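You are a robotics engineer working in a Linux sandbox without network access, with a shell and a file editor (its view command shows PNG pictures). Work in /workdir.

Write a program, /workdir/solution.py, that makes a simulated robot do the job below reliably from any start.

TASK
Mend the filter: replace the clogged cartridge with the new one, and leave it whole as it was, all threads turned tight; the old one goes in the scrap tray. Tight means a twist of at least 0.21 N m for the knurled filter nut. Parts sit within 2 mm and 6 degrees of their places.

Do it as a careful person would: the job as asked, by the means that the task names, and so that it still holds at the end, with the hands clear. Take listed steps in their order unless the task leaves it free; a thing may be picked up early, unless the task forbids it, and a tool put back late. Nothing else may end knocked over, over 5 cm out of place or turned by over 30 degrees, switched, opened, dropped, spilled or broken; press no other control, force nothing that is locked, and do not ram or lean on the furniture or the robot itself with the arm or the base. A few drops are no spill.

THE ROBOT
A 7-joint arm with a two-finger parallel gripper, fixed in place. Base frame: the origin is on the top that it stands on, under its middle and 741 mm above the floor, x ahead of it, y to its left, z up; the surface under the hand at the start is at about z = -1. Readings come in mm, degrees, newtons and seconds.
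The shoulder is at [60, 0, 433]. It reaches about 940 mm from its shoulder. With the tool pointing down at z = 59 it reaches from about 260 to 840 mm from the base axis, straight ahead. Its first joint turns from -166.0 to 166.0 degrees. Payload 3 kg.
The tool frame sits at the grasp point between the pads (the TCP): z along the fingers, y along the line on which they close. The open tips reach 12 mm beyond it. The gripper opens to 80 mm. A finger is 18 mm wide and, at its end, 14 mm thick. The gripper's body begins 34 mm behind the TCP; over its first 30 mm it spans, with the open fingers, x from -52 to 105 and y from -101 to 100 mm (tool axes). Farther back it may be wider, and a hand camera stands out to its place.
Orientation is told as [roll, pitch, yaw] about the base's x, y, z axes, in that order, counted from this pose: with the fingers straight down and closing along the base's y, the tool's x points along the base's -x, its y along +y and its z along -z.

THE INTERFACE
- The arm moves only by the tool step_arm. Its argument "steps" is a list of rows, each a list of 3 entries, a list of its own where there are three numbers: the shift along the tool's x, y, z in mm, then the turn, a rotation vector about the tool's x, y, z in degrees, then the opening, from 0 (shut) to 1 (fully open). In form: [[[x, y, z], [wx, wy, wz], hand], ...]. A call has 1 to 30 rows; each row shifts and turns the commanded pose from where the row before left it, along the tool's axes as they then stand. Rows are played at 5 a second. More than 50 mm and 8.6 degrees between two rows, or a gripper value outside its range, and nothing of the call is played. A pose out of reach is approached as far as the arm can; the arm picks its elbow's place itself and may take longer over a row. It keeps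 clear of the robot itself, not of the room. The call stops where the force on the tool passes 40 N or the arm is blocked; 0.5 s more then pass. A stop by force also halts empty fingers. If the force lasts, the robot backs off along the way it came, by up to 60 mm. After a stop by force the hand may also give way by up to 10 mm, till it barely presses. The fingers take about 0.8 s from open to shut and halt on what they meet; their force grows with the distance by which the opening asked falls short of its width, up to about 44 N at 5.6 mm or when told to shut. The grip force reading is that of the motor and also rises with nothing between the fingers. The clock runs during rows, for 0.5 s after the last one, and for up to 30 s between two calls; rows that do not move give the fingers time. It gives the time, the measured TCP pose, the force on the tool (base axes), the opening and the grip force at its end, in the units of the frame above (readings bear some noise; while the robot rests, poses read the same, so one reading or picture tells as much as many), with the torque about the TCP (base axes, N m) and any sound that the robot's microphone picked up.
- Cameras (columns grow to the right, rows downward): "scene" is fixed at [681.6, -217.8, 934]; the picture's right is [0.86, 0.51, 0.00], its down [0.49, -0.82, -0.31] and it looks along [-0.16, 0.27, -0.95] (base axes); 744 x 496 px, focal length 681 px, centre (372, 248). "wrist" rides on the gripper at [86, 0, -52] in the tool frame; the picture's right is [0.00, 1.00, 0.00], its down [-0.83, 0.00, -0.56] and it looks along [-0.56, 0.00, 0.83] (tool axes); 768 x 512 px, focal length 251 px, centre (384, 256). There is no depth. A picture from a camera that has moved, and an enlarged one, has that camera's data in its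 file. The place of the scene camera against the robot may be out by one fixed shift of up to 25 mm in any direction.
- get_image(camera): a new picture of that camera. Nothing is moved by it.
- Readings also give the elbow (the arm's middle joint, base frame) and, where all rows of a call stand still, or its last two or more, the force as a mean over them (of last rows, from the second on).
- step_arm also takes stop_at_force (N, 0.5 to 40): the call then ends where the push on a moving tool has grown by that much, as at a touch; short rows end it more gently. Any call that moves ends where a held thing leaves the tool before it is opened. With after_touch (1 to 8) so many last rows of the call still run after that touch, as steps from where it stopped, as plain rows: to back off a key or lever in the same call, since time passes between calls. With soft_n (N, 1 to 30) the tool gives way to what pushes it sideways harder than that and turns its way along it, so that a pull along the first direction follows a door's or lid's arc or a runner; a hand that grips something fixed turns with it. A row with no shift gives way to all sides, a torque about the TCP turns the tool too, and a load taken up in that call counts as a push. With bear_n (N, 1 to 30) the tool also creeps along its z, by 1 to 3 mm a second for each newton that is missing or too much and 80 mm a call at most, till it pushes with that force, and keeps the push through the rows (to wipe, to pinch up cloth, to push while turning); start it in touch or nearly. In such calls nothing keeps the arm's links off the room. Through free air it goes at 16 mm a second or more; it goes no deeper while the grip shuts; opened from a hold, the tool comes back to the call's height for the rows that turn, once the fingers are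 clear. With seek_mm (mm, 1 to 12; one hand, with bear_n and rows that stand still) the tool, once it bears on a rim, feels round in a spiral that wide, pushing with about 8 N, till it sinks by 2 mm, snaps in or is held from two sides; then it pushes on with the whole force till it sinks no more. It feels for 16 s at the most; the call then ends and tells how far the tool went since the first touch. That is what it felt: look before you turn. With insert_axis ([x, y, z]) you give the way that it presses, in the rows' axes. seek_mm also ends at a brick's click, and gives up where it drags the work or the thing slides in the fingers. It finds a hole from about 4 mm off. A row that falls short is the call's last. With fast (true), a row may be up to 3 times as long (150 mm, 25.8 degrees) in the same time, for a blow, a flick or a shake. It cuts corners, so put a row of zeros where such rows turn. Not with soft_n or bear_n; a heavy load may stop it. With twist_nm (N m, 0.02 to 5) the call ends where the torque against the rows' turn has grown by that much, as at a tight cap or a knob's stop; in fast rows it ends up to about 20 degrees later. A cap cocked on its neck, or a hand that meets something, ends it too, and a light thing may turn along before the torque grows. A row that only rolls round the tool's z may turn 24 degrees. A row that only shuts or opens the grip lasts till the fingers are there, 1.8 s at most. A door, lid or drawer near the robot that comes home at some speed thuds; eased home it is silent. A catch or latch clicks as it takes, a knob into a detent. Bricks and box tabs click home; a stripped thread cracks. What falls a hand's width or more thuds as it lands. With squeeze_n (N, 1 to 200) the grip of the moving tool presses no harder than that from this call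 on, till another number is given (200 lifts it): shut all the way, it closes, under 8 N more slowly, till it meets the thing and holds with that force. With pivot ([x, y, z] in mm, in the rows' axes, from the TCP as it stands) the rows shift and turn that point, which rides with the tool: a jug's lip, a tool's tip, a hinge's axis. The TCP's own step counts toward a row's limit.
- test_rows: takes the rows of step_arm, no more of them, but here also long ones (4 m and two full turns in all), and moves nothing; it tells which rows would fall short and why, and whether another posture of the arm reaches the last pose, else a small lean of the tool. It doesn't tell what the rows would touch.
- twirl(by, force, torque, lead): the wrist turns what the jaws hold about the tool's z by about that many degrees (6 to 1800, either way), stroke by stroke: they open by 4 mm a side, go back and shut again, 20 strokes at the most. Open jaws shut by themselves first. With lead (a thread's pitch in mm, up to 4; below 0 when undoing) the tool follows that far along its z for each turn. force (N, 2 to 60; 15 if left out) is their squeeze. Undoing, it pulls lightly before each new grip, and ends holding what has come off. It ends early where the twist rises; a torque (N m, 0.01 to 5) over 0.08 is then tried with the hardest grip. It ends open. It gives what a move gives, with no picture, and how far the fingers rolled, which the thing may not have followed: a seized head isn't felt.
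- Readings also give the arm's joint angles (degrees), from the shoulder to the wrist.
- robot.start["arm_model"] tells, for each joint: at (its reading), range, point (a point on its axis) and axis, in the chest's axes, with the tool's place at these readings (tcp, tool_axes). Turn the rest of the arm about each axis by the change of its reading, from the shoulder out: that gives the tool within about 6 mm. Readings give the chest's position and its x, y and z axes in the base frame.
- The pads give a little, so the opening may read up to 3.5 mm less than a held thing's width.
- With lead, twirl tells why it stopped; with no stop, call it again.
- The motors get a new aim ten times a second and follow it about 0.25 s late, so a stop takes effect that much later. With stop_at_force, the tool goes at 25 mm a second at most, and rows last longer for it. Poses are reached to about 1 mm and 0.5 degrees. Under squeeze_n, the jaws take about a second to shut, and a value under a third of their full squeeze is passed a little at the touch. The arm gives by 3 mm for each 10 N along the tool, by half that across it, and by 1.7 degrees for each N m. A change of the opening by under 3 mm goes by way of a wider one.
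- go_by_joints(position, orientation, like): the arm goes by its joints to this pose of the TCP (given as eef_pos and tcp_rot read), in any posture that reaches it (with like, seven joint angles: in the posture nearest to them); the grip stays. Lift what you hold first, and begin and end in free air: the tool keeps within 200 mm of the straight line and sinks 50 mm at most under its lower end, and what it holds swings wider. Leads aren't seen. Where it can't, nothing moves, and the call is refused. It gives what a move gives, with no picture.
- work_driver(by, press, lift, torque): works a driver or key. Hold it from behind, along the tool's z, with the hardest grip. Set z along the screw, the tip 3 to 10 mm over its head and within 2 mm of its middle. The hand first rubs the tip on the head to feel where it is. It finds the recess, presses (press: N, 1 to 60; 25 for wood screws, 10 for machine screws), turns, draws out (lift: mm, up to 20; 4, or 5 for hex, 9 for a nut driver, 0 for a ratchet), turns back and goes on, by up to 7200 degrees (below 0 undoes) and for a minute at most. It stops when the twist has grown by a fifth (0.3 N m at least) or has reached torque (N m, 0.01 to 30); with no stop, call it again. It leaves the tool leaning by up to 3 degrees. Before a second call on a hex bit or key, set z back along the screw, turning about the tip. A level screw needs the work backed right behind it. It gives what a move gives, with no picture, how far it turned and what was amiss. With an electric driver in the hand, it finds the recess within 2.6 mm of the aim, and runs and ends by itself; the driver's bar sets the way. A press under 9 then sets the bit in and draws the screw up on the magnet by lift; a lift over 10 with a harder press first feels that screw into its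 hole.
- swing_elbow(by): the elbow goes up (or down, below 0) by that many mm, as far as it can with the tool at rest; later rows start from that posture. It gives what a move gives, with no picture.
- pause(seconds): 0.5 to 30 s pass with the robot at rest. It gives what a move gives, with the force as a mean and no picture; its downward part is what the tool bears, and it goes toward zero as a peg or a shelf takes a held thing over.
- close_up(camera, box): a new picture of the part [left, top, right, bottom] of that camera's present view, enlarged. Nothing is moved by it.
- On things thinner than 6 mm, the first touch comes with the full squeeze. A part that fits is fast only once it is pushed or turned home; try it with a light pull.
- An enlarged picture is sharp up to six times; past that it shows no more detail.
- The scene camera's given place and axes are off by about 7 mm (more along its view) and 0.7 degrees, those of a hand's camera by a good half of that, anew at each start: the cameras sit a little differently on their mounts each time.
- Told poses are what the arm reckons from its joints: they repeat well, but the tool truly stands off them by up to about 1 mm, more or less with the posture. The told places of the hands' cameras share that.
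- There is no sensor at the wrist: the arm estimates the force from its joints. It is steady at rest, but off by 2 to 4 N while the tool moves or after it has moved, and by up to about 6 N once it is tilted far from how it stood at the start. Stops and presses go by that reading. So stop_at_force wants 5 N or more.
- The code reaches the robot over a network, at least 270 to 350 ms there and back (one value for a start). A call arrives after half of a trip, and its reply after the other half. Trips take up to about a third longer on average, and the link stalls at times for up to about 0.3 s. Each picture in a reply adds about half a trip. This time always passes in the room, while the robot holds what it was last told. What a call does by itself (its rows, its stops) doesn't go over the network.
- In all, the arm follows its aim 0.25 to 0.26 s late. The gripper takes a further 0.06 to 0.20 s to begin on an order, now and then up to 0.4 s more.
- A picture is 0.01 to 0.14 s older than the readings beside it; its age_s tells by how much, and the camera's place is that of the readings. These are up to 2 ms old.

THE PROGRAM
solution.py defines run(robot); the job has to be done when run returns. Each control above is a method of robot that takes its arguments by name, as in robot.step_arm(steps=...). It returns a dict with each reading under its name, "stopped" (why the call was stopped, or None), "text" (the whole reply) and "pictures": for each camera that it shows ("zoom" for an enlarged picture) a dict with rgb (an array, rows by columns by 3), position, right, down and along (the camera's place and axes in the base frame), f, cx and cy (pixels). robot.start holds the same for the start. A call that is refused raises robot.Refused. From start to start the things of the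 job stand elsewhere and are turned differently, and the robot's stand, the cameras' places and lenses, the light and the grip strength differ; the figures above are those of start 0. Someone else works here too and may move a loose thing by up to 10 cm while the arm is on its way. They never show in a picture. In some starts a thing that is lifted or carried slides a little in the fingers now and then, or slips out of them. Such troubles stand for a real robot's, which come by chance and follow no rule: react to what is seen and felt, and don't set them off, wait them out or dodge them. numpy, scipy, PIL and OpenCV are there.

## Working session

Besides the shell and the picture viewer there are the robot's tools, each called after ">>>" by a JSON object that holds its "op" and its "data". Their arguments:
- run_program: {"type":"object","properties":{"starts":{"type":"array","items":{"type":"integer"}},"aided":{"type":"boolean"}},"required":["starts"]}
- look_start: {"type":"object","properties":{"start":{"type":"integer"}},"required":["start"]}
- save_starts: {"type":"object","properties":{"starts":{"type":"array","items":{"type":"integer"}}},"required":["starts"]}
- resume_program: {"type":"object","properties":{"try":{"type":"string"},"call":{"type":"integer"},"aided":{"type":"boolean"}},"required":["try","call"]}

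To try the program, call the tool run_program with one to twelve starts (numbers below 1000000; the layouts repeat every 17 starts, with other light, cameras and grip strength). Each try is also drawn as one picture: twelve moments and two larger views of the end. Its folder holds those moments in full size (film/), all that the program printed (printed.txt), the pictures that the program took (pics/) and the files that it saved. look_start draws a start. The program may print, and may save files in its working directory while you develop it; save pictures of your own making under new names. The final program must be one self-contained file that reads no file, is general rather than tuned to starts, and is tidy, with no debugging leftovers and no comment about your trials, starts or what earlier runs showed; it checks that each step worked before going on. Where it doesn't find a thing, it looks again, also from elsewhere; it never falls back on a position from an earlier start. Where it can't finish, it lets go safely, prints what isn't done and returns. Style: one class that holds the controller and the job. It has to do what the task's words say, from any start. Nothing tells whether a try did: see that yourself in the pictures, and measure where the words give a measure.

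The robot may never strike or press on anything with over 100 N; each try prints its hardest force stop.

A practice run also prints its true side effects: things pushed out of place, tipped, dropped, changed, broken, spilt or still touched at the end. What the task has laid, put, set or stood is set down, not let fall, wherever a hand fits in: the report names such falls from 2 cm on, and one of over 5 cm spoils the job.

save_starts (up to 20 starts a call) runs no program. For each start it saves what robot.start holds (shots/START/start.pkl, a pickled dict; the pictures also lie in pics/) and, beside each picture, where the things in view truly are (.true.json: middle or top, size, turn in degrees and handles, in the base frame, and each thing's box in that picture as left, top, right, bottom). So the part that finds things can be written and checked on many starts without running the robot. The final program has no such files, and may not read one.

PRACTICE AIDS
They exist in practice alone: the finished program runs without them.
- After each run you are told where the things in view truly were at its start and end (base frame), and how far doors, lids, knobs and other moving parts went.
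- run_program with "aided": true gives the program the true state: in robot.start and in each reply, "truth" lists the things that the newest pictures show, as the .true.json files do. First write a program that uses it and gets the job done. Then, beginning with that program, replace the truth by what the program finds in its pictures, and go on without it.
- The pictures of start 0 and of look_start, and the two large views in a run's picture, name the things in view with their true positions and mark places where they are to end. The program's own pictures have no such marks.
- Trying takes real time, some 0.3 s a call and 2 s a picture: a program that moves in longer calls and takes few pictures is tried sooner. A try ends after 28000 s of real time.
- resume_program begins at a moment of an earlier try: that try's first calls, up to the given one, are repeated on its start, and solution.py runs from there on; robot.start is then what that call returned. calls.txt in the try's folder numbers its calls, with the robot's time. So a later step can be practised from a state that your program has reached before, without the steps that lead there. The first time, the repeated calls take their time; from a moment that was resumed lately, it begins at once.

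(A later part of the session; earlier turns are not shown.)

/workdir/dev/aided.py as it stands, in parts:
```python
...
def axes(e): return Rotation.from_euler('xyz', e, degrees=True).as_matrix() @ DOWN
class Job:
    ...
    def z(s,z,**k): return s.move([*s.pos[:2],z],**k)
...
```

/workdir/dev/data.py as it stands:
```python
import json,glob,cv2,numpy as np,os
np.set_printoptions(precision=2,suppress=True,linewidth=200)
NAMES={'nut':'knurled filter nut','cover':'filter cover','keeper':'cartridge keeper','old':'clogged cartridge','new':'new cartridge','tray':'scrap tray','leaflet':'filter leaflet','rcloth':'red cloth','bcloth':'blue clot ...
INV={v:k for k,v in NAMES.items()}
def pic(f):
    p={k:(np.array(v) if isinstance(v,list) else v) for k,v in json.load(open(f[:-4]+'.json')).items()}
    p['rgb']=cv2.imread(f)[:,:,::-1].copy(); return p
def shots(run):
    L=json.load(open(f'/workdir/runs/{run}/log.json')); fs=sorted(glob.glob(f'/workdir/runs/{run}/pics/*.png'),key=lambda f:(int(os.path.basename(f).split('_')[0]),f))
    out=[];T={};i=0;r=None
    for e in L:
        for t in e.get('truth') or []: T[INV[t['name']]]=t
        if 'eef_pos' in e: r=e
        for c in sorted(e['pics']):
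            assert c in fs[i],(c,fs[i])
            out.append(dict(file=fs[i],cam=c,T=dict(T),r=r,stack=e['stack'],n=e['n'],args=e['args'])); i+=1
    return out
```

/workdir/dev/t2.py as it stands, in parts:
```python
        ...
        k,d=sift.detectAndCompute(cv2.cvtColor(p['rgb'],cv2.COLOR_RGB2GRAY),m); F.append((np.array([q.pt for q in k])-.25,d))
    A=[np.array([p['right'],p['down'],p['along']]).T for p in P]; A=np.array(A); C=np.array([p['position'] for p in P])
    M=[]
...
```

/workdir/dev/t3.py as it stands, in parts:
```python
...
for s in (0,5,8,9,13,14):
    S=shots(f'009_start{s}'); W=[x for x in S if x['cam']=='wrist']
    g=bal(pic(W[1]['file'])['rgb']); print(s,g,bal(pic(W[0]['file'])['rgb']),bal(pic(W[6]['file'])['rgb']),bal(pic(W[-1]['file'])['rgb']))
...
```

View /workdir/m.png

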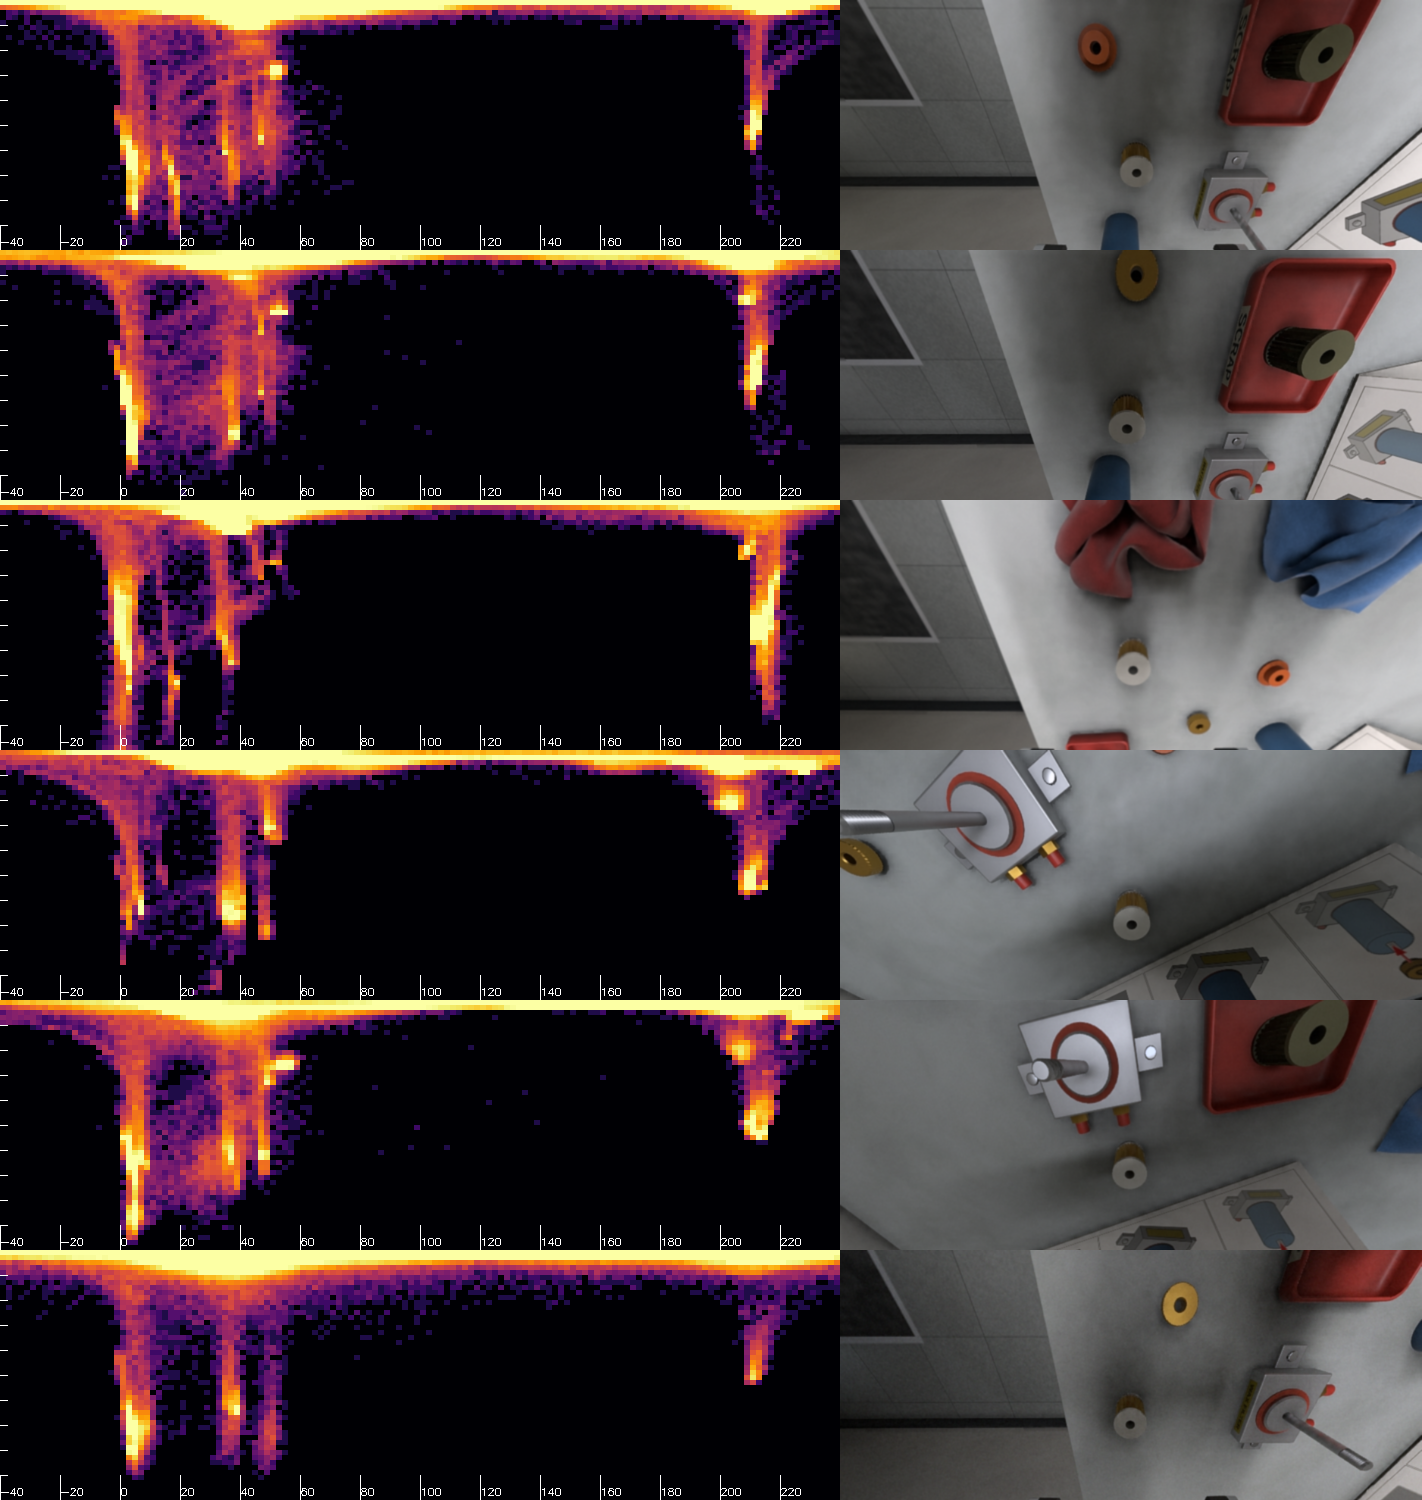

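```bash
cd /workdir/dev; cat > vision.py <<'E'
from collections import namedtuple

import cv2
import numpy as np
from scipy import ndimage
from scipy.optimize import least_squares
from scipy.spatial.transform import Rotation

UP = np.array([0.0, 0.0, 1.0])
TABLE_Z = -1.0

PLAIN, RED, ORANGE, BRASS, OLIVE, BLUE = range(6)

Pose = namedtuple("Pose", "foot axis")
View = namedtuple("View", "rgb colours hidden eye axes f centre")
Shape = namedtuple("Shape", "bands rims")

NUT = Shape(bands=((0, 9, 5, 9, BRASS), (5, 14.8, 16, 14.8, BRASS)),
            rims=((0, 9), (0, 5.3), (5, 9), (5, 14.7), (16, 14.7), (16, 5.3)))
COVER = Shape(bands=((0, 25, 69.5, 25, BLUE), (69.5, 25, 74, 19, BLUE)),
              rims=((0, 25), (69.5, 25), (74, 4.6)))
KEEPER = Shape(bands=((0, 16.5, 4.5, 16.5, ORANGE), (4.5, 11, 15, 11, ORANGE)),
               rims=((0, 4.6), (0, 16.5), (4.5, 16.5), (4.5, 11), (15, 11), (15, 4.6)))
CARTRIDGE = Shape(bands=((0, 16, 3.5, 16, PLAIN), (3.5, 15.3, 42.5, 15.3, BRASS), (42.5, 16, 46, 16, PLAIN)),
                  rims=((0, 4.6), (0, 16), (42.5, 16), (46, 16), (46, 4.6)))


def stacked(*levels):
    """One shape made of several, given as (shape, height of its foot)."""
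    return Shape(tuple((z + h0, r0, z + h1, r1, colour) for shape, z in levels
                       for h0, r0, h1, r1, colour in shape.bands),
                 tuple((z + h, r) for shape, z in levels for h, r in shape.rims))


def unit(vectors):
    return vectors / np.maximum(np.linalg.norm(vectors, axis=-1, keepdims=True), 1e-9)


def frame_about(axis):
    """Right-handed axes (as columns) whose third is the given one."""
    first = unit(np.cross([0.0, 1.0, 0.0] if abs(axis[1]) < 0.9 else [1.0, 0.0, 0.0], axis))
    return np.column_stack([first, np.cross(axis, first), axis])


def circle(height, radius, count):
    angles = np.linspace(0, 2 * np.pi, count, endpoint=False)
    return np.column_stack([radius * np.cos(angles), radius * np.sin(angles), np.full(count, height)])


def length_of(shape):
    return shape.bands[-1][2]


def radius_of(shape):
    return max(band[1] for band in shape.bands)


def middle_of(shape, pose):
    return pose.foot + pose.axis * length_of(shape) / 2


def colour_cast(rgb):
    """The tint of the bright, nearly grey surfaces of a picture."""
    pixels = rgb[::4, ::4].reshape(-1, 3).astype(np.float32) + 1
    pixels = pixels[(pixels.min(1) > 0.62 * pixels.max(1)) & (pixels.max(1) < 245)]
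    pixels = pixels[pixels.sum(1) >= np.median(pixels.sum(1))]
    return np.median(pixels / pixels.mean(1, keepdims=True), axis=0)


def classify(rgb):
    """The colour class of each pixel of a white-balanced picture."""
    hue, saturation, value = cv2.split(cv2.cvtColor(cv2.GaussianBlur(rgb, (0, 0), 0.8), cv2.COLOR_RGB2HSV))
    chroma = saturation * value
    vivid = (saturation > 0.36) & (chroma > 7)
    colours = np.zeros(hue.shape, np.uint8)
    colours[(hue > 44) & (hue < 85) & (saturation > 0.17) & (chroma > 3) & (value < 150)] = OLIVE
    colours[vivid & ((hue > 340) | (hue <= 10.5))] = RED
    colours[vivid & (hue > 10.5) & (hue <= 25)] = ORANGE
    colours[vivid & (hue > 25) & (hue <= 44)] = BRASS
    colours[(hue > 195) & (hue < 235) & (saturation > 0.27) & (chroma > 6)] = BLUE
    return colours


def project(view, points):
    local = (np.asarray(points) - view.eye) @ view.axes
    return view.centre + view.f * local[..., :2] / np.maximum(local[..., 2:], 5.0)


def rays(view, pixels):
    flat = (np.asarray(pixels) - view.centre) / view.f
    return unit(np.concatenate([flat, np.ones_like(flat[..., :1])], axis=-1) @ view.axes.T)


def at_height(view, pixels, z):
    """Where the lines of sight through these pixels come down to height z."""
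    sight = rays(view, pixels)
    return view.eye + sight * (z - view.eye[2]) / np.minimum(sight[..., 2:], -0.01)


def sample(image, pixels, interpolation=cv2.INTER_NEAREST, outside=0):
    return cv2.remap(image, pixels.astype(np.float32), None, interpolation, borderValue=outside)


def fill_hull(image, pixels, value):
    corners = np.round(np.clip(pixels, -4000, 4000) * 16).astype(np.int32)
    cv2.fillConvexPoly(image, cv2.convexHull(corners), int(value), shift=4)


def paint(view, shape, pose):
    """The colour classes that the shape would give the picture."""
    image = np.zeros_like(view.colours)
    frame = frame_about(pose.axis)
    eye_height = (view.eye - pose.foot) @ pose.axis
    for h0, r0, h1, r1, colour in sorted(shape.bands, key=lambda b: min(eye_height - b[0], b[2] - eye_height)):
        ends = np.vstack([circle(h0, r0, 40), circle(h1, r1, 40)])
        fill_hull(image, project(view, pose.foot + ends @ frame.T), colour)
    return image


def visible_edges(shape, pose, eye):
    """Points on the rims and flanks of the shape that the eye can see, and the edges' directions there."""
    frame = frame_about(pose.axis)
    eye = (eye - pose.foot) @ frame
    points = [circle(h, r, int(24 + 3 * r)) for h, r in shape.rims]
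    tangents = [np.cross(UP, rim) for rim in points]
    bearing, distance = np.arctan2(eye[1], eye[0]), np.hypot(eye[0], eye[1])
    for h0, r0, h1, r1, _ in shape.bands:
        if r0 == r1 and distance > r0 + 1:
            heights = np.arange(h0 + 0.6, h1, 1.2)
            for angle in bearing + np.array([-1, 1]) * np.arccos(r0 / distance):
                points.append(np.outer(heights, UP) + [r0 * np.cos(angle), r0 * np.sin(angle), 0])
                tangents.append(np.tile(UP, (len(heights), 1)))
    points, tangents = np.vstack(points), unit(np.vstack(tangents))
    way = points[:, None] + np.geomspace(0.7, 110, 26)[:, None] * unit(eye - points)[:, None]
    profile = np.array(shape.bands)[:, :4].reshape(-1, 2)
    solid = np.interp(way[..., 2], profile[:, 0], profile[:, 1], left=0, right=0)
    seen = (np.hypot(way[..., 0], way[..., 1]) > solid - 0.15).all(axis=1)
    return pose.foot + points[seen] @ frame.T, tangents[seen] @ frame.T


def match_edges(view, shape, pose, reach, by_colour):
    """Looks up to `reach` mm across each edge of the shape for its counterpart in the picture.

    Gives the edge points, the normals of the planes of sight in which they were found, how far they lie off
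    these planes, and how clear each find is (0 to 1).
    """
    points, tangents = visible_edges(shape, pose, view.eye)
    pixels = project(view, points)
    across = unit(project(view, points + 0.1 * tangents) - pixels)[:, ::-1] * [1, -1]
    scale = view.f / max((middle_of(shape, pose) - view.eye) @ view.axes[:, 2], 30)
    span = max(reach * scale, 1.5)
    offsets = np.arange(-np.ceil(span) - 3, np.ceil(span) + 3.1, 1.0 if by_colour else 0.5)
    lines = pixels[:, None] + offsets[:, None] * across[:, None]
    usable = sample(view.hidden, pixels[:, None], outside=1)[:, 0] == 0
    if by_colour:
        sides = sample(paint(view, shape, pose), pixels[:, None] + np.array([[-1.6], [1.6]]) * across[:, None])
        before, after = sides[:, :1], sides[:, 1:]
        usable &= sides[:, 0] != sides[:, 1]
        found = sample(view.colours, lines)
        step = ((found == after) & (after != PLAIN)).astype(float) - ((found == before) & (before != PLAIN))
        width = max(1.0, 0.6 * scale)
        strength = 2.5 * width * ndimage.gaussian_filter1d(step, width, axis=1, order=1, mode="nearest") - 0.3
    else:
        slope = ndimage.gaussian_filter1d(sample(view.rgb, lines, cv2.INTER_LINEAR), 1.8, axis=1, order=1,
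                                          mode="nearest")
        strength = np.linalg.norm(slope, axis=2) / 3 - 0.25
    best = 1 + np.argmax((strength * np.exp(-(offsets / span) ** 2))[:, 1:-1], axis=1)
    low, peak, high = (strength[np.arange(len(best)), best + k] for k in (-1, 0, 1))
    shift = np.clip((high - low) / np.maximum(2 * (2 * peak - low - high), 1e-6), -1, 1)
    pixels = pixels + (offsets[best] + shift * (offsets[1] - offsets[0]))[:, None] * across
    normals = unit(np.cross(rays(view, pixels), tangents))
    errors = ((points - view.eye) * normals).sum(axis=1)
    return points[usable], normals[usable], errors[usable], np.clip(peak, 0, 1)[usable]


ROUGH = ((8, True), (5, True), (3, True))
FINE = ((1.2, False), (0.8, False), (0.5, False), (0.5, False))


def fit_pose(views, shape, pose, shift, lean, stages=ROUGH + FINE):
    """Moves the shape onto its edges in the views.

    `shift` (mm) and `lean` (degrees) tell how uncertain the given pose is, along and about the base's axes.
    """
    stiffness = 1 / np.concatenate([np.broadcast_to(shift, 3), np.radians(np.broadcast_to(lean, 3))]) ** 2
    total = np.zeros(6)
    for reach, by_colour in stages:
        middle = middle_of(shape, pose)
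        matches = [match_edges(view, shape, pose, reach, by_colour) for view in views]
        points, normals, errors, clarity = map(np.concatenate, zip(*matches))
        jacobian = np.hstack([normals, np.cross(points - middle, normals)])
        step = np.zeros(6)
        for tolerance in reach * np.array([0.8, 0.5, 0.3, 0.25, 0.25]):
            weights = clarity / (1 + ((errors + jacobian @ step) / tolerance) ** 2) / reach
            step = np.linalg.solve(jacobian.T * weights @ jacobian + np.diag(stiffness),
                                   -jacobian.T @ (weights * errors) - stiffness * total)
        total += step
        axis = Rotation.from_rotvec(step[3:]).apply(pose.axis)
        pose = Pose(middle + step[:3] - axis * length_of(shape) / 2, axis)
    return pose


def colour_match(view, shape, pose):
    """1 where the shape's colours fill its outline and end there; 0 or less where they don't, or it is out of view."""
    painted = paint(view, shape, pose)
    clear = view.hidden == 0
    inside = (painted != PLAIN) & clear
    if inside.sum() < 12:
        return 0.0
    size = 2 * int(1.5 + 0.06 * np.sqrt(inside.sum())) + 1
    grown = cv2.dilate(painted, np.ones((size, size), np.uint8))
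    border = (grown != painted) & clear
    spill = (view.colours == grown)[border].sum() / max(border.sum(), 1)
    return (view.colours == painted)[inside].mean() - spill


def edge_match(view, shape, pose):
    """The share of the shape's edges that the picture shows where they should be."""
    _, _, errors, clarity = match_edges(view, shape, pose, 1.0, False)
    tolerance = max(0.3, 0.6 * np.linalg.norm(pose.foot - view.eye) / view.f)
    return ((np.abs(errors) < tolerance) & (clarity > 0.15)).sum() / max(len(errors), 60)
E
cat > vt.py <<'E'
from data import *
from vision import *
def mkview(p,cast,mount=np.zeros(6),hid=None):
    rgb=p['rgb'].astype(np.float32)/cast
    A=Rotation.from_matrix(np.column_stack([p['right'],p['down'],p['along']])).as_matrix()
    v=View(rgb,classify(rgb),np.zeros(rgb.shape[:2],np.uint8),p['position'],A,p['f'],np.array([p['cx'],p['cy']])-.5)
    return remount(v,mount)
def remount(v,m): return v._replace(eye=v.eye+v.axes@m[:3],axes=v.axes@Rotation.from_rotvec(m[3:],degrees=True).as_matrix())
def tool(r): return np.array(r['eef_pos']),Rotation.from_euler('xyz',r['tcp_rot'],degrees=True).as_matrix()@np.diag([-1,1,-1.])
def hide(v,r):
    P,R=tool(r); w=r['width']/2
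    for s in (-1,1):
        fill_hull(v.hidden,project(v,P+np.array([[x,s*y,z] for x in(-10,10) for y in (w-.5,w+16) for z in (-10,13)])@R.T),1)
    return v
def draw(v,items,crop=None,size=400):
    im=np.clip(v.rgb[:,:,::-1]*1.3,0,255).astype(np.uint8).copy(); im[v.hidden>0]//=2
    allp=np.vstack([project(v,visible_edges(s,p,v.eye)[0]) for s,p in items])
    c=(allp.min(0)+allp.max(0))/2; h=(allp.max(0)-allp.min(0)).max()*.56+4; k=size/2/h
    im=cv2.warpAffine(im,np.array([[k,0,size/2-k*c[0]],[0,k,size/2-k*c[1]]]),(size,size))
    for q in (allp-c)*k+size/2: cv2.circle(im,tuple(np.round(q*16).astype(int)),8,(0,255,0),-1,cv2.LINE_AA,4)
    return im
def grid(ims,cols,f='/workdir/m.png'):
    ims=list(ims)
    while len(ims)%cols: ims.append(ims[0]*0)
    cv2.imwrite(f,np.vstack([np.hstack(ims[i:i+cols]) for i in range(0,len(ims),cols)]))
def calibrate(S,verbose=True,ims=None):
    cast=colour_cast(pic(S[2]['file'])['rgb']); Z=[x for x in S if x['cam']=='zoom'][:6]
    sh=stacked((COVER,0),(NUT,74)); V=[mkview(pic(x['file']),cast) for x in Z]
    tr=np.array(S[2]['T']['cover']['centre'])-[0,0,37]
    x=np.r_[np.zeros(6),tr[:2]]
    for it in range(2):
        obs=[];ps=[]
        for v0 in V:
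            v=remount(v0,x[:6]); p=Pose(np.r_[x[6:],24],UP)
            if it==0: p=fit_pose([v],sh,p,30,.01,((20,True),(14,True))+ROUGH)
            p=fit_pose([v],sh,p,20,1); ps.append((v,p))
            obs.append(((p.foot+80*p.axis-v.eye)@v.axes,p.axis@v.axes))
        def res(x):
            o=[]
            for v0,(a,b) in zip(V,obs):
                v=remount(v0,x[:6]); o.append(np.r_[(v.eye+v.axes@a-np.r_[x[6:],104]),np.degrees((v.axes@b)[:2])])
            return np.array(o)
        x=least_squares(lambda x:np.r_[(res(x)/.3).ravel(),x[:3]/10,x[3:6]/.5],x).x
    if verbose:
        print(x,'truth',tr); print(np.c_[res(x),[[colour_match(v,sh,p),edge_match(v,sh,p)] for v,p in ps]])
    if ims is not None: ims+=[draw(v,[(sh,p)],size=600) for v,p in (ps[0],ps[1],ps[3])]
    return cast,x,ps
if __name__=='__main__':
    ims=[]
    for s in (0,8,9): calibrate(shots(f'009_start{s}'),ims=ims)
    grid(ims[:6],3)
E
time python3 vt.py
```

```text
[ -5.38   2.23  -4.56  -0.29   0.33   0.25 610.23  40.75] truth [610.  39.  24.]
[[ 0.15 -0.06 -0.2  -0.14  0.    0.86  0.67]
 [ 0.    0.2  -0.21 -0.03  0.1   0.91  0.6 ]
 [ 0.26 -0.36  0.33 -0.23  0.02  0.88  0.68]
 [-0.26 -0.03 -0.12  0.07 -0.03  0.92  0.68]
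 [-0.09 -0.26  0.32 -0.09 -0.    0.87  0.65]
 [-0.06  0.52 -0.13 -0.44  0.06  0.92  0.71]]
[ -1.03   2.76   2.65  -0.25  -0.28   0.11 759.44 -11.2 ] truth [760. -11.  24.]
[[ 0.03 -0.02 -0.09 -0.13 -0.07  0.89  0.65]
 [-0.09  0.26  0.06  0.02  0.08  0.88  0.63]
 [-0.04 -0.04  0.21 -0.04 -0.06  0.92  0.63]
 [ 0.02 -0.16  0.04 -0.02 -0.11  0.91  0.7 ]
 [ 0.08 -0.02  0.02  0.    0.04  0.82  0.65]
 [-0.01 -0.03 -0.23 -0.14 -0.16  0.91  0.66]]
[ -0.83  -1.99  12.61  -0.3    0.17   0.16 610.55 -61.86] truth [610. -61.  24.]
[[ 0.03 -0.09  0.04 -0.33 -0.    0.89  0.62]
 [-0.01  0.16  0.14 -0.04  0.07  0.93  0.57]
 [ 0.08 -0.05  0.06  0.06  0.09  0.93  0.63]
 [-0.08 -0.18  0.13 -0.13 -0.03  0.92  0.65]
 [-0.09  0.1  -0.17 -0.02  1.    0.88  0.7 ]
 [ 0.08  0.06 -0.19  0.24 -0.02  0.92  0.62]]
real	0m1.685s
user	0m1.725s
sys	0m0.121s
```

View /workdir/m.png

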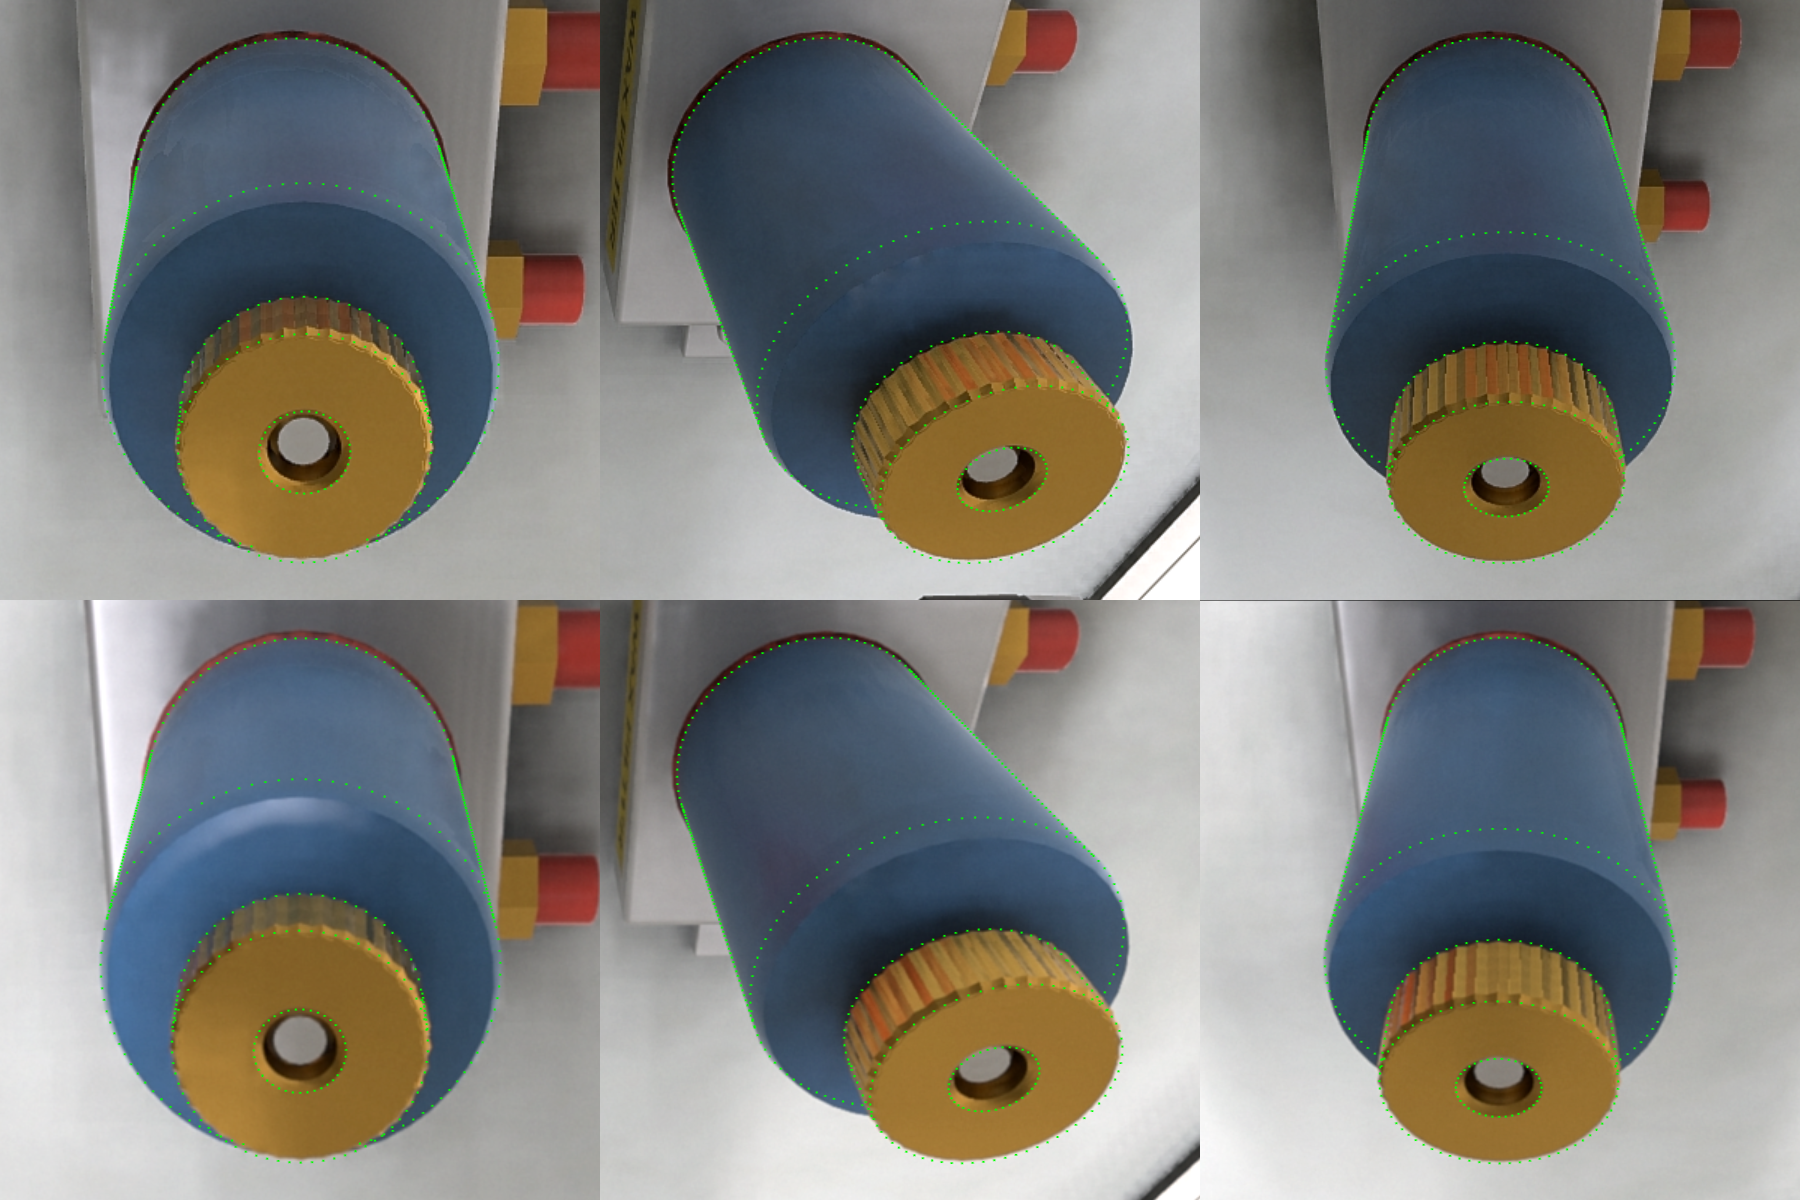

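```bash
cd /workdir && ls && ls dev runs && cat dev/aided.py
```

```text
dev
dev_info.py
m.png
m_scene0.png
m_scene1.png
m_scene2.png
m_wrist0.png
m_wrist1.png
m_wrist2.png
mont.py
pics
runs
shots
solution.py
start0
dev:
aided.py
base0.py
data.py
logwrap.py
t1.py
t2.py
t3.py
vision.py
vt.py

runs:
002_start3
003_start3
004_start3
005_start3
006_start3
007_start3
008_start0
008_start13
008_start5
009_start0
009_start13
009_start14
009_start2
009_start4
009_start5
009_start8
009_start9
import numpy as np
from scipy.spatial.transform import Rotation
np.set_printoptions(precision=1,suppress=True,linewidth=200)
DOWN = np.diag([-1.0, 1.0, -1.0])
NAMES={'nut':'knurled filter nut','cover':'filter cover','keeper':'cartridge keeper','old':'clogged cartridge','new':'new cartridge','tray':'scrap tray'}
H={'nut':16,'cover':74,'keeper':15,'old':46,'new':46}; RAD={'nut':15,'cover':25,'keeper':16.5,'old':16,'new':16}
G={'nut':15,'cover':62,'keeper':17,'old':47.5,'new':47.5}; SEAT={'nut':98,'cover':24,'keeper':77,'old':31,'new':31}
OPEN={'nut':48,'cover':72,'keeper':44,'old':50,'new':50}
def axes(e): return Rotation.from_euler('xyz', e, degrees=True).as_matrix() @ DOWN
class Job:
    def __init__(s, robot):
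        s.robot=robot; s.T={}; s.take(robot.start); s.pos,s.ang=s.measured(); s.opening=80
    def take(s,r):
        for t in r.get('truth') or []:
            if 'centre' in t: s.T[t['name']]=t
        if 'eef_pos' in r: s.r=r
        return r
    def measured(s):
        p=np.array(s.r['eef_pos']); e=np.array(s.r['tcp_rot']); g=np.degrees(np.arctan2(p[1],p[0]-60))-s.r['joint angles'][6]
        e[2]+=360*round((g-e[2])/360); return p,e
    def move(s,pos=None,yaw=None,pitch=0,step=25,turn=8,opening=None,**k):
        if opening is not None: s.opening=opening
        pos=s.pos if pos is None else np.array(pos,float); ang=np.array([0,pitch,s.ang[2] if yaw is None else yaw])
        n=int(max(1,np.ceil(np.linalg.norm(pos-s.pos)/step),np.ceil(np.linalg.norm(ang-s.ang)/turn)))
        rows=[];R=axes(s.ang)
        for i in range(n):
            Rn=axes(s.ang+(ang-s.ang)*(i+1)/n)
            rows.append([(R.T@(pos-s.pos)/n).round(4).tolist(),Rotation.from_matrix(R.T@Rn).as_rotvec(degrees=True).round(4).tolist(),s.opening/80]); R=Rn
        for i in range(0,n,30):
            r=s.take(s.robot.step_arm(steps=rows[i:i+30],**k))
            if r['stopped'] or 'out of reach' in r['text']: break
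        p,e=s.measured()
        if r['stopped'] and "row's line" in r['stopped']:
            d=pos-s.pos; f=(p-s.pos)@d/max(d@d,1e-9); s.pos=s.pos+f*d; s.ang=s.ang+f*(ang-s.ang)
        elif r['stopped'] or np.linalg.norm(p-pos)>3 or 'bear_n' in k:
            s.pos,s.ang=p,e
            if 'left the' not in r['text'] and 'torque grew' not in r['text']: print('   stop',r['time'],r['stopped'],p)
        else: s.pos,s.ang=pos,ang
        return r['stopped']
    def z(s,z,**k): return s.move([*s.pos[:2],z],**k)
    def grip(s,w): s.opening=w; s.take(s.robot.step_arm(steps=[[[0,0,0],[0,0,0],w/80]])); return s.r['width']
    def img(s,cam='wrist'): return s.take(s.robot.get_image(camera=cam))
    def zoom(s,p,r):
        P,e=s.measured(); R=axes(e); d=np.array([[0,1,0],[-.828,0,-.561],[-.561,0,.828]])@(R.T@(np.array(p)-P)-[86,0,-52])
        u,v=384+251*d[0]/d[2],256+251*d[1]/d[2]; h=int(np.clip(251*r/d[2],44,256))//2*2
        u=int(np.clip(u,1.5*h,768-1.5*h)); v=int(np.clip(v,h,512-h))
        s.take(s.robot.close_up(camera='wrist',box=[u-3*h//2,v-h,u+3*h//2,v+h]))
    def c(s,n): return np.array(s.T[NAMES[n]]['centre'])
    def obstacles(s,skip):
        P=[]; a=np.linspace(0,6.28,24)
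        for n in H:
            if n!=skip and NAMES[n] in s.T:
                c=s.c(n); P.append(np.c_[c[0]+RAD[n]*np.cos(a),c[1]+RAD[n]*np.sin(a),a*0+c[2]+H[n]/2])
        P.append([[*s.rod,111]])
        P.append([[s.rod[0]+x,s.rod[1]+y,24] for x in range(-42,43,7) for y in range(-35,60,7)])
        if 'filter leaflet' in s.T:
            t=s.T['filter leaflet']; R=Rotation.from_euler('z',t['yaw'],degrees=True)
            P.append(R.apply([[x,-96.5+z*.51,z] for x in range(-210,211,10) for z in range(0,265,10)])+[*t['centre'][:2],0])
        return np.vstack(P)
    def clearance(s,P,pos,yaw,w):
        q=(P-pos)@axes([0,0,yaw]); best=1e9
        for lo,hi in (([-10,-w/2-15,-40],[10,w/2+15,12]),([-11,-w/2-28,-40],[11,w/2+28,-12]),([-35,-102,-150],[35,102,-34]),([0,-18,-150],[115,18,-38])):
            best=min(best,np.linalg.norm(np.maximum(0,np.maximum(lo-q,q-hi)),axis=1).min())
        return best
    def best_yaw(s,n,pos):
        P=s.obstacles(n); ys=np.arange(-100,181,10)
        return ys[np.argmax([min(s.clearance(P,pos,y,OPEN[n]),25)-.02*abs(y) for y in ys])]
    def spot(s,n):
        best=None; L=s.obstacles(n)
        for dx in range(-260,200,15):
            for dy in range(-150,200,15):
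                p=s.rod+[dx,dy]
                if not 380<np.linalg.norm(p)<770: continue
                d=min(np.linalg.norm(L[:,:2]-p,axis=1).min(),np.linalg.norm(s.c('tray')[:2]-p)-55,np.hypot(dx,dy)-50)
                sc=min(d,85)-.1*np.hypot(dx,dy)
                if best is None or sc>best[0]: best=sc,p
        return best[1]
    def held(s,n):
        p,e=s.measured(); t=s.T[NAMES[n]]; o=axes(e).T@(s.c(n)-p)
        if s.r['width']>10 and (t['tilt']>1 or np.linalg.norm(o-[0,0,G[n]-H[n]/2])>2.3): print('   held',n,s.r['time'],o,'tilt',t['tilt'],'w',s.r['width'])
        if s.r['width']<10:
            s.z(max(s.pos[2],200),opening=80); s.img(); t=s.T[NAMES[n]]; print('LOST',n,p,t['centre'],t['tilt']); c=s.c(n)
            if t['tilt']<5: raise IndexError
            if c[2]>-10: s.move([c[0],c[1],200]); s.img(); s.zoom(c,50); s.move(yaw=90); s.img(); s.zoom(c,50)
            raise KeyError
        return s.c(n)-p
    def pick(s,n):
        for i in range(4):
            c=s.c(n); g=np.array([c[0],c[1],c[2]-H[n]/2+G[n]]); y=s.best_yaw(n,g)
            s.move([*c[:2],150],y,opening=80); s.img()
            if np.linalg.norm(s.c(n)-c)>2: print('MOVED',n,c,s.c(n)); continue
            s.z(g[2]+35,opening=OPEN[n],stop_at_force=10); s.zoom(c,H[n]*.45+20)
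            s.z(g[2],stop_at_force=8)
            if np.linalg.norm(s.c(n)-c)>2: print('MOVED LATE',n,c,s.c(n)); s.z(150); continue
            s.grip(0); s.held(n); s.z(128+G[n],step=15); s.held(n); return
    def park(s,n):
        p=s.c('tray')[:2] if n=='old' else s.spot(n); g=G[n]+(3 if n=='old' else -1)
        s.move([*p,s.pos[2]],s.best_yaw(n,[*p,g])); s.held(n); s.img()
        if n=='old' and np.linalg.norm(p-s.c('tray')[:2])>3: print('TRAY MOVED'); s.move([*s.c('tray')[:2],s.pos[2]])
        s.zoom(s.c(n),H[n]*.45+20)
        s.z(g+15,stop_at_force=10); s.held(n); s.z(g-8,step=2,stop_at_force=6); s.grip(OPEN[n]); s.z(150)
    def pull(s,n):
        s.move([*s.rod,150],0,opening=OPEN[n]); s.zoom([*s.rod,75],60); s.z(SEAT[n]+G[n],stop_at_force=8); s.grip(0); s.held(n); s.z(125+G[n],step=8); s.held(n)
    def fit(s,n):
        s.move([s.rod[0]+25,s.rod[1],s.pos[2]],0); s.zoom([*s.rod,75],55); s.held(n)
        s.move([*s.rod,117+G[n]],0,step=10); s.zoom(s.c(n),H[n]*.45+20); o=s.held(n)
        s.move([*(s.rod-o[:2]),s.pos[2]])
        bottom=o[2]-H[n]/2; seat=106 if n=='nut' else SEAT[n]
        for i in range(4):
            s.z(seat-bottom-5,step=3,stop_at_force=6); s.held(n)
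            b=s.c(n)[2]-H[n]/2
            if b<seat+1.5: break
            print('seek',n,b,s.c(n)-[*s.rod,0]); s.move(bear_n=8,seek_mm=4); print(s.r['text'].split('chest axes')[1][50:])
        if n!='nut': s.grip(OPEN[n]); s.z(150); s.zoom([*s.rod,75],60)
    def job(s):
        s.rod=s.c('nut')[:2]; X,Y=s.rod
        s.move([X-170,Y-70,320],0); s.img(); s.move([X-100,Y+20,320],0); s.img()
        for dx,dy,z,y in ((0,0,230,0),(0,-60,150,0),(0,0,135,-100),(0,0,135,0),(0,0,135,90),(0,0,135,180)):
            s.move([X+dx,Y+dy,z],y); s.img(); s.zoom([X,Y,85],55)
        s.move(yaw=-90,opening=44); s.img('scene')
        s.move(yaw=0); s.take(s.robot.close_up(camera='wrist',box=[264,290,504,450])); s.move(yaw=-100)
        for i in range(14):
            s.z(min(113+i*.78,121),step=5); s.grip(0); s.move(yaw=125,turn=20)
            if i>=9:
                st=s.z(s.pos[2]+8,step=2,stop_at_force=6)
                if not st: break
            s.grip(42); s.move(yaw=-100,turn=20)
        def do(n,first,then):
            for i in range(4):
                try: first(n); then(n); return
                except IndexError: first=s.pick
        do('nut',lambda n:(s.z(143),s.held(n)),s.park)
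        for n in ('cover','keeper','old'): do(n,s.pull,s.park)
        for n in ('new','keeper','cover','nut'): do(n,s.pick,s.fit)
        p=s.pos.copy(); s.z(p[2]-1); s.move(yaw=-100,turn=8)
        for i in range(14):
            s.grip(42); s.move([*s.rod,s.c('nut')[2]+7]); s.move(yaw=125,turn=20)
            if i%3==0: s.zoom(s.c('nut'),30)
            s.grip(0)
            if s.move(yaw=-100,turn=15,twist_nm=.3): break
        for tw in (.45,.8):
            s.grip(42); s.move([*s.rod,113]); s.move(yaw=45,turn=20); s.grip(0); y0=s.T[NAMES['nut']]['yaw']; print('tighten',tw,bool(s.move(yaw=-45,turn=3,twist_nm=tw)),s.r['tcp_rot'][2],s.r['ft_torque'][2],y0,s.T[NAMES['nut']]['yaw'],s.r['gripper_force'],'crack' in s.r['text'])
        s.grip(50); s.z(140); s.zoom([X,Y,85],55); s.z(250)
def run(robot):
    try: Job(robot).job()
    except KeyError as e: print('abort',e)
```

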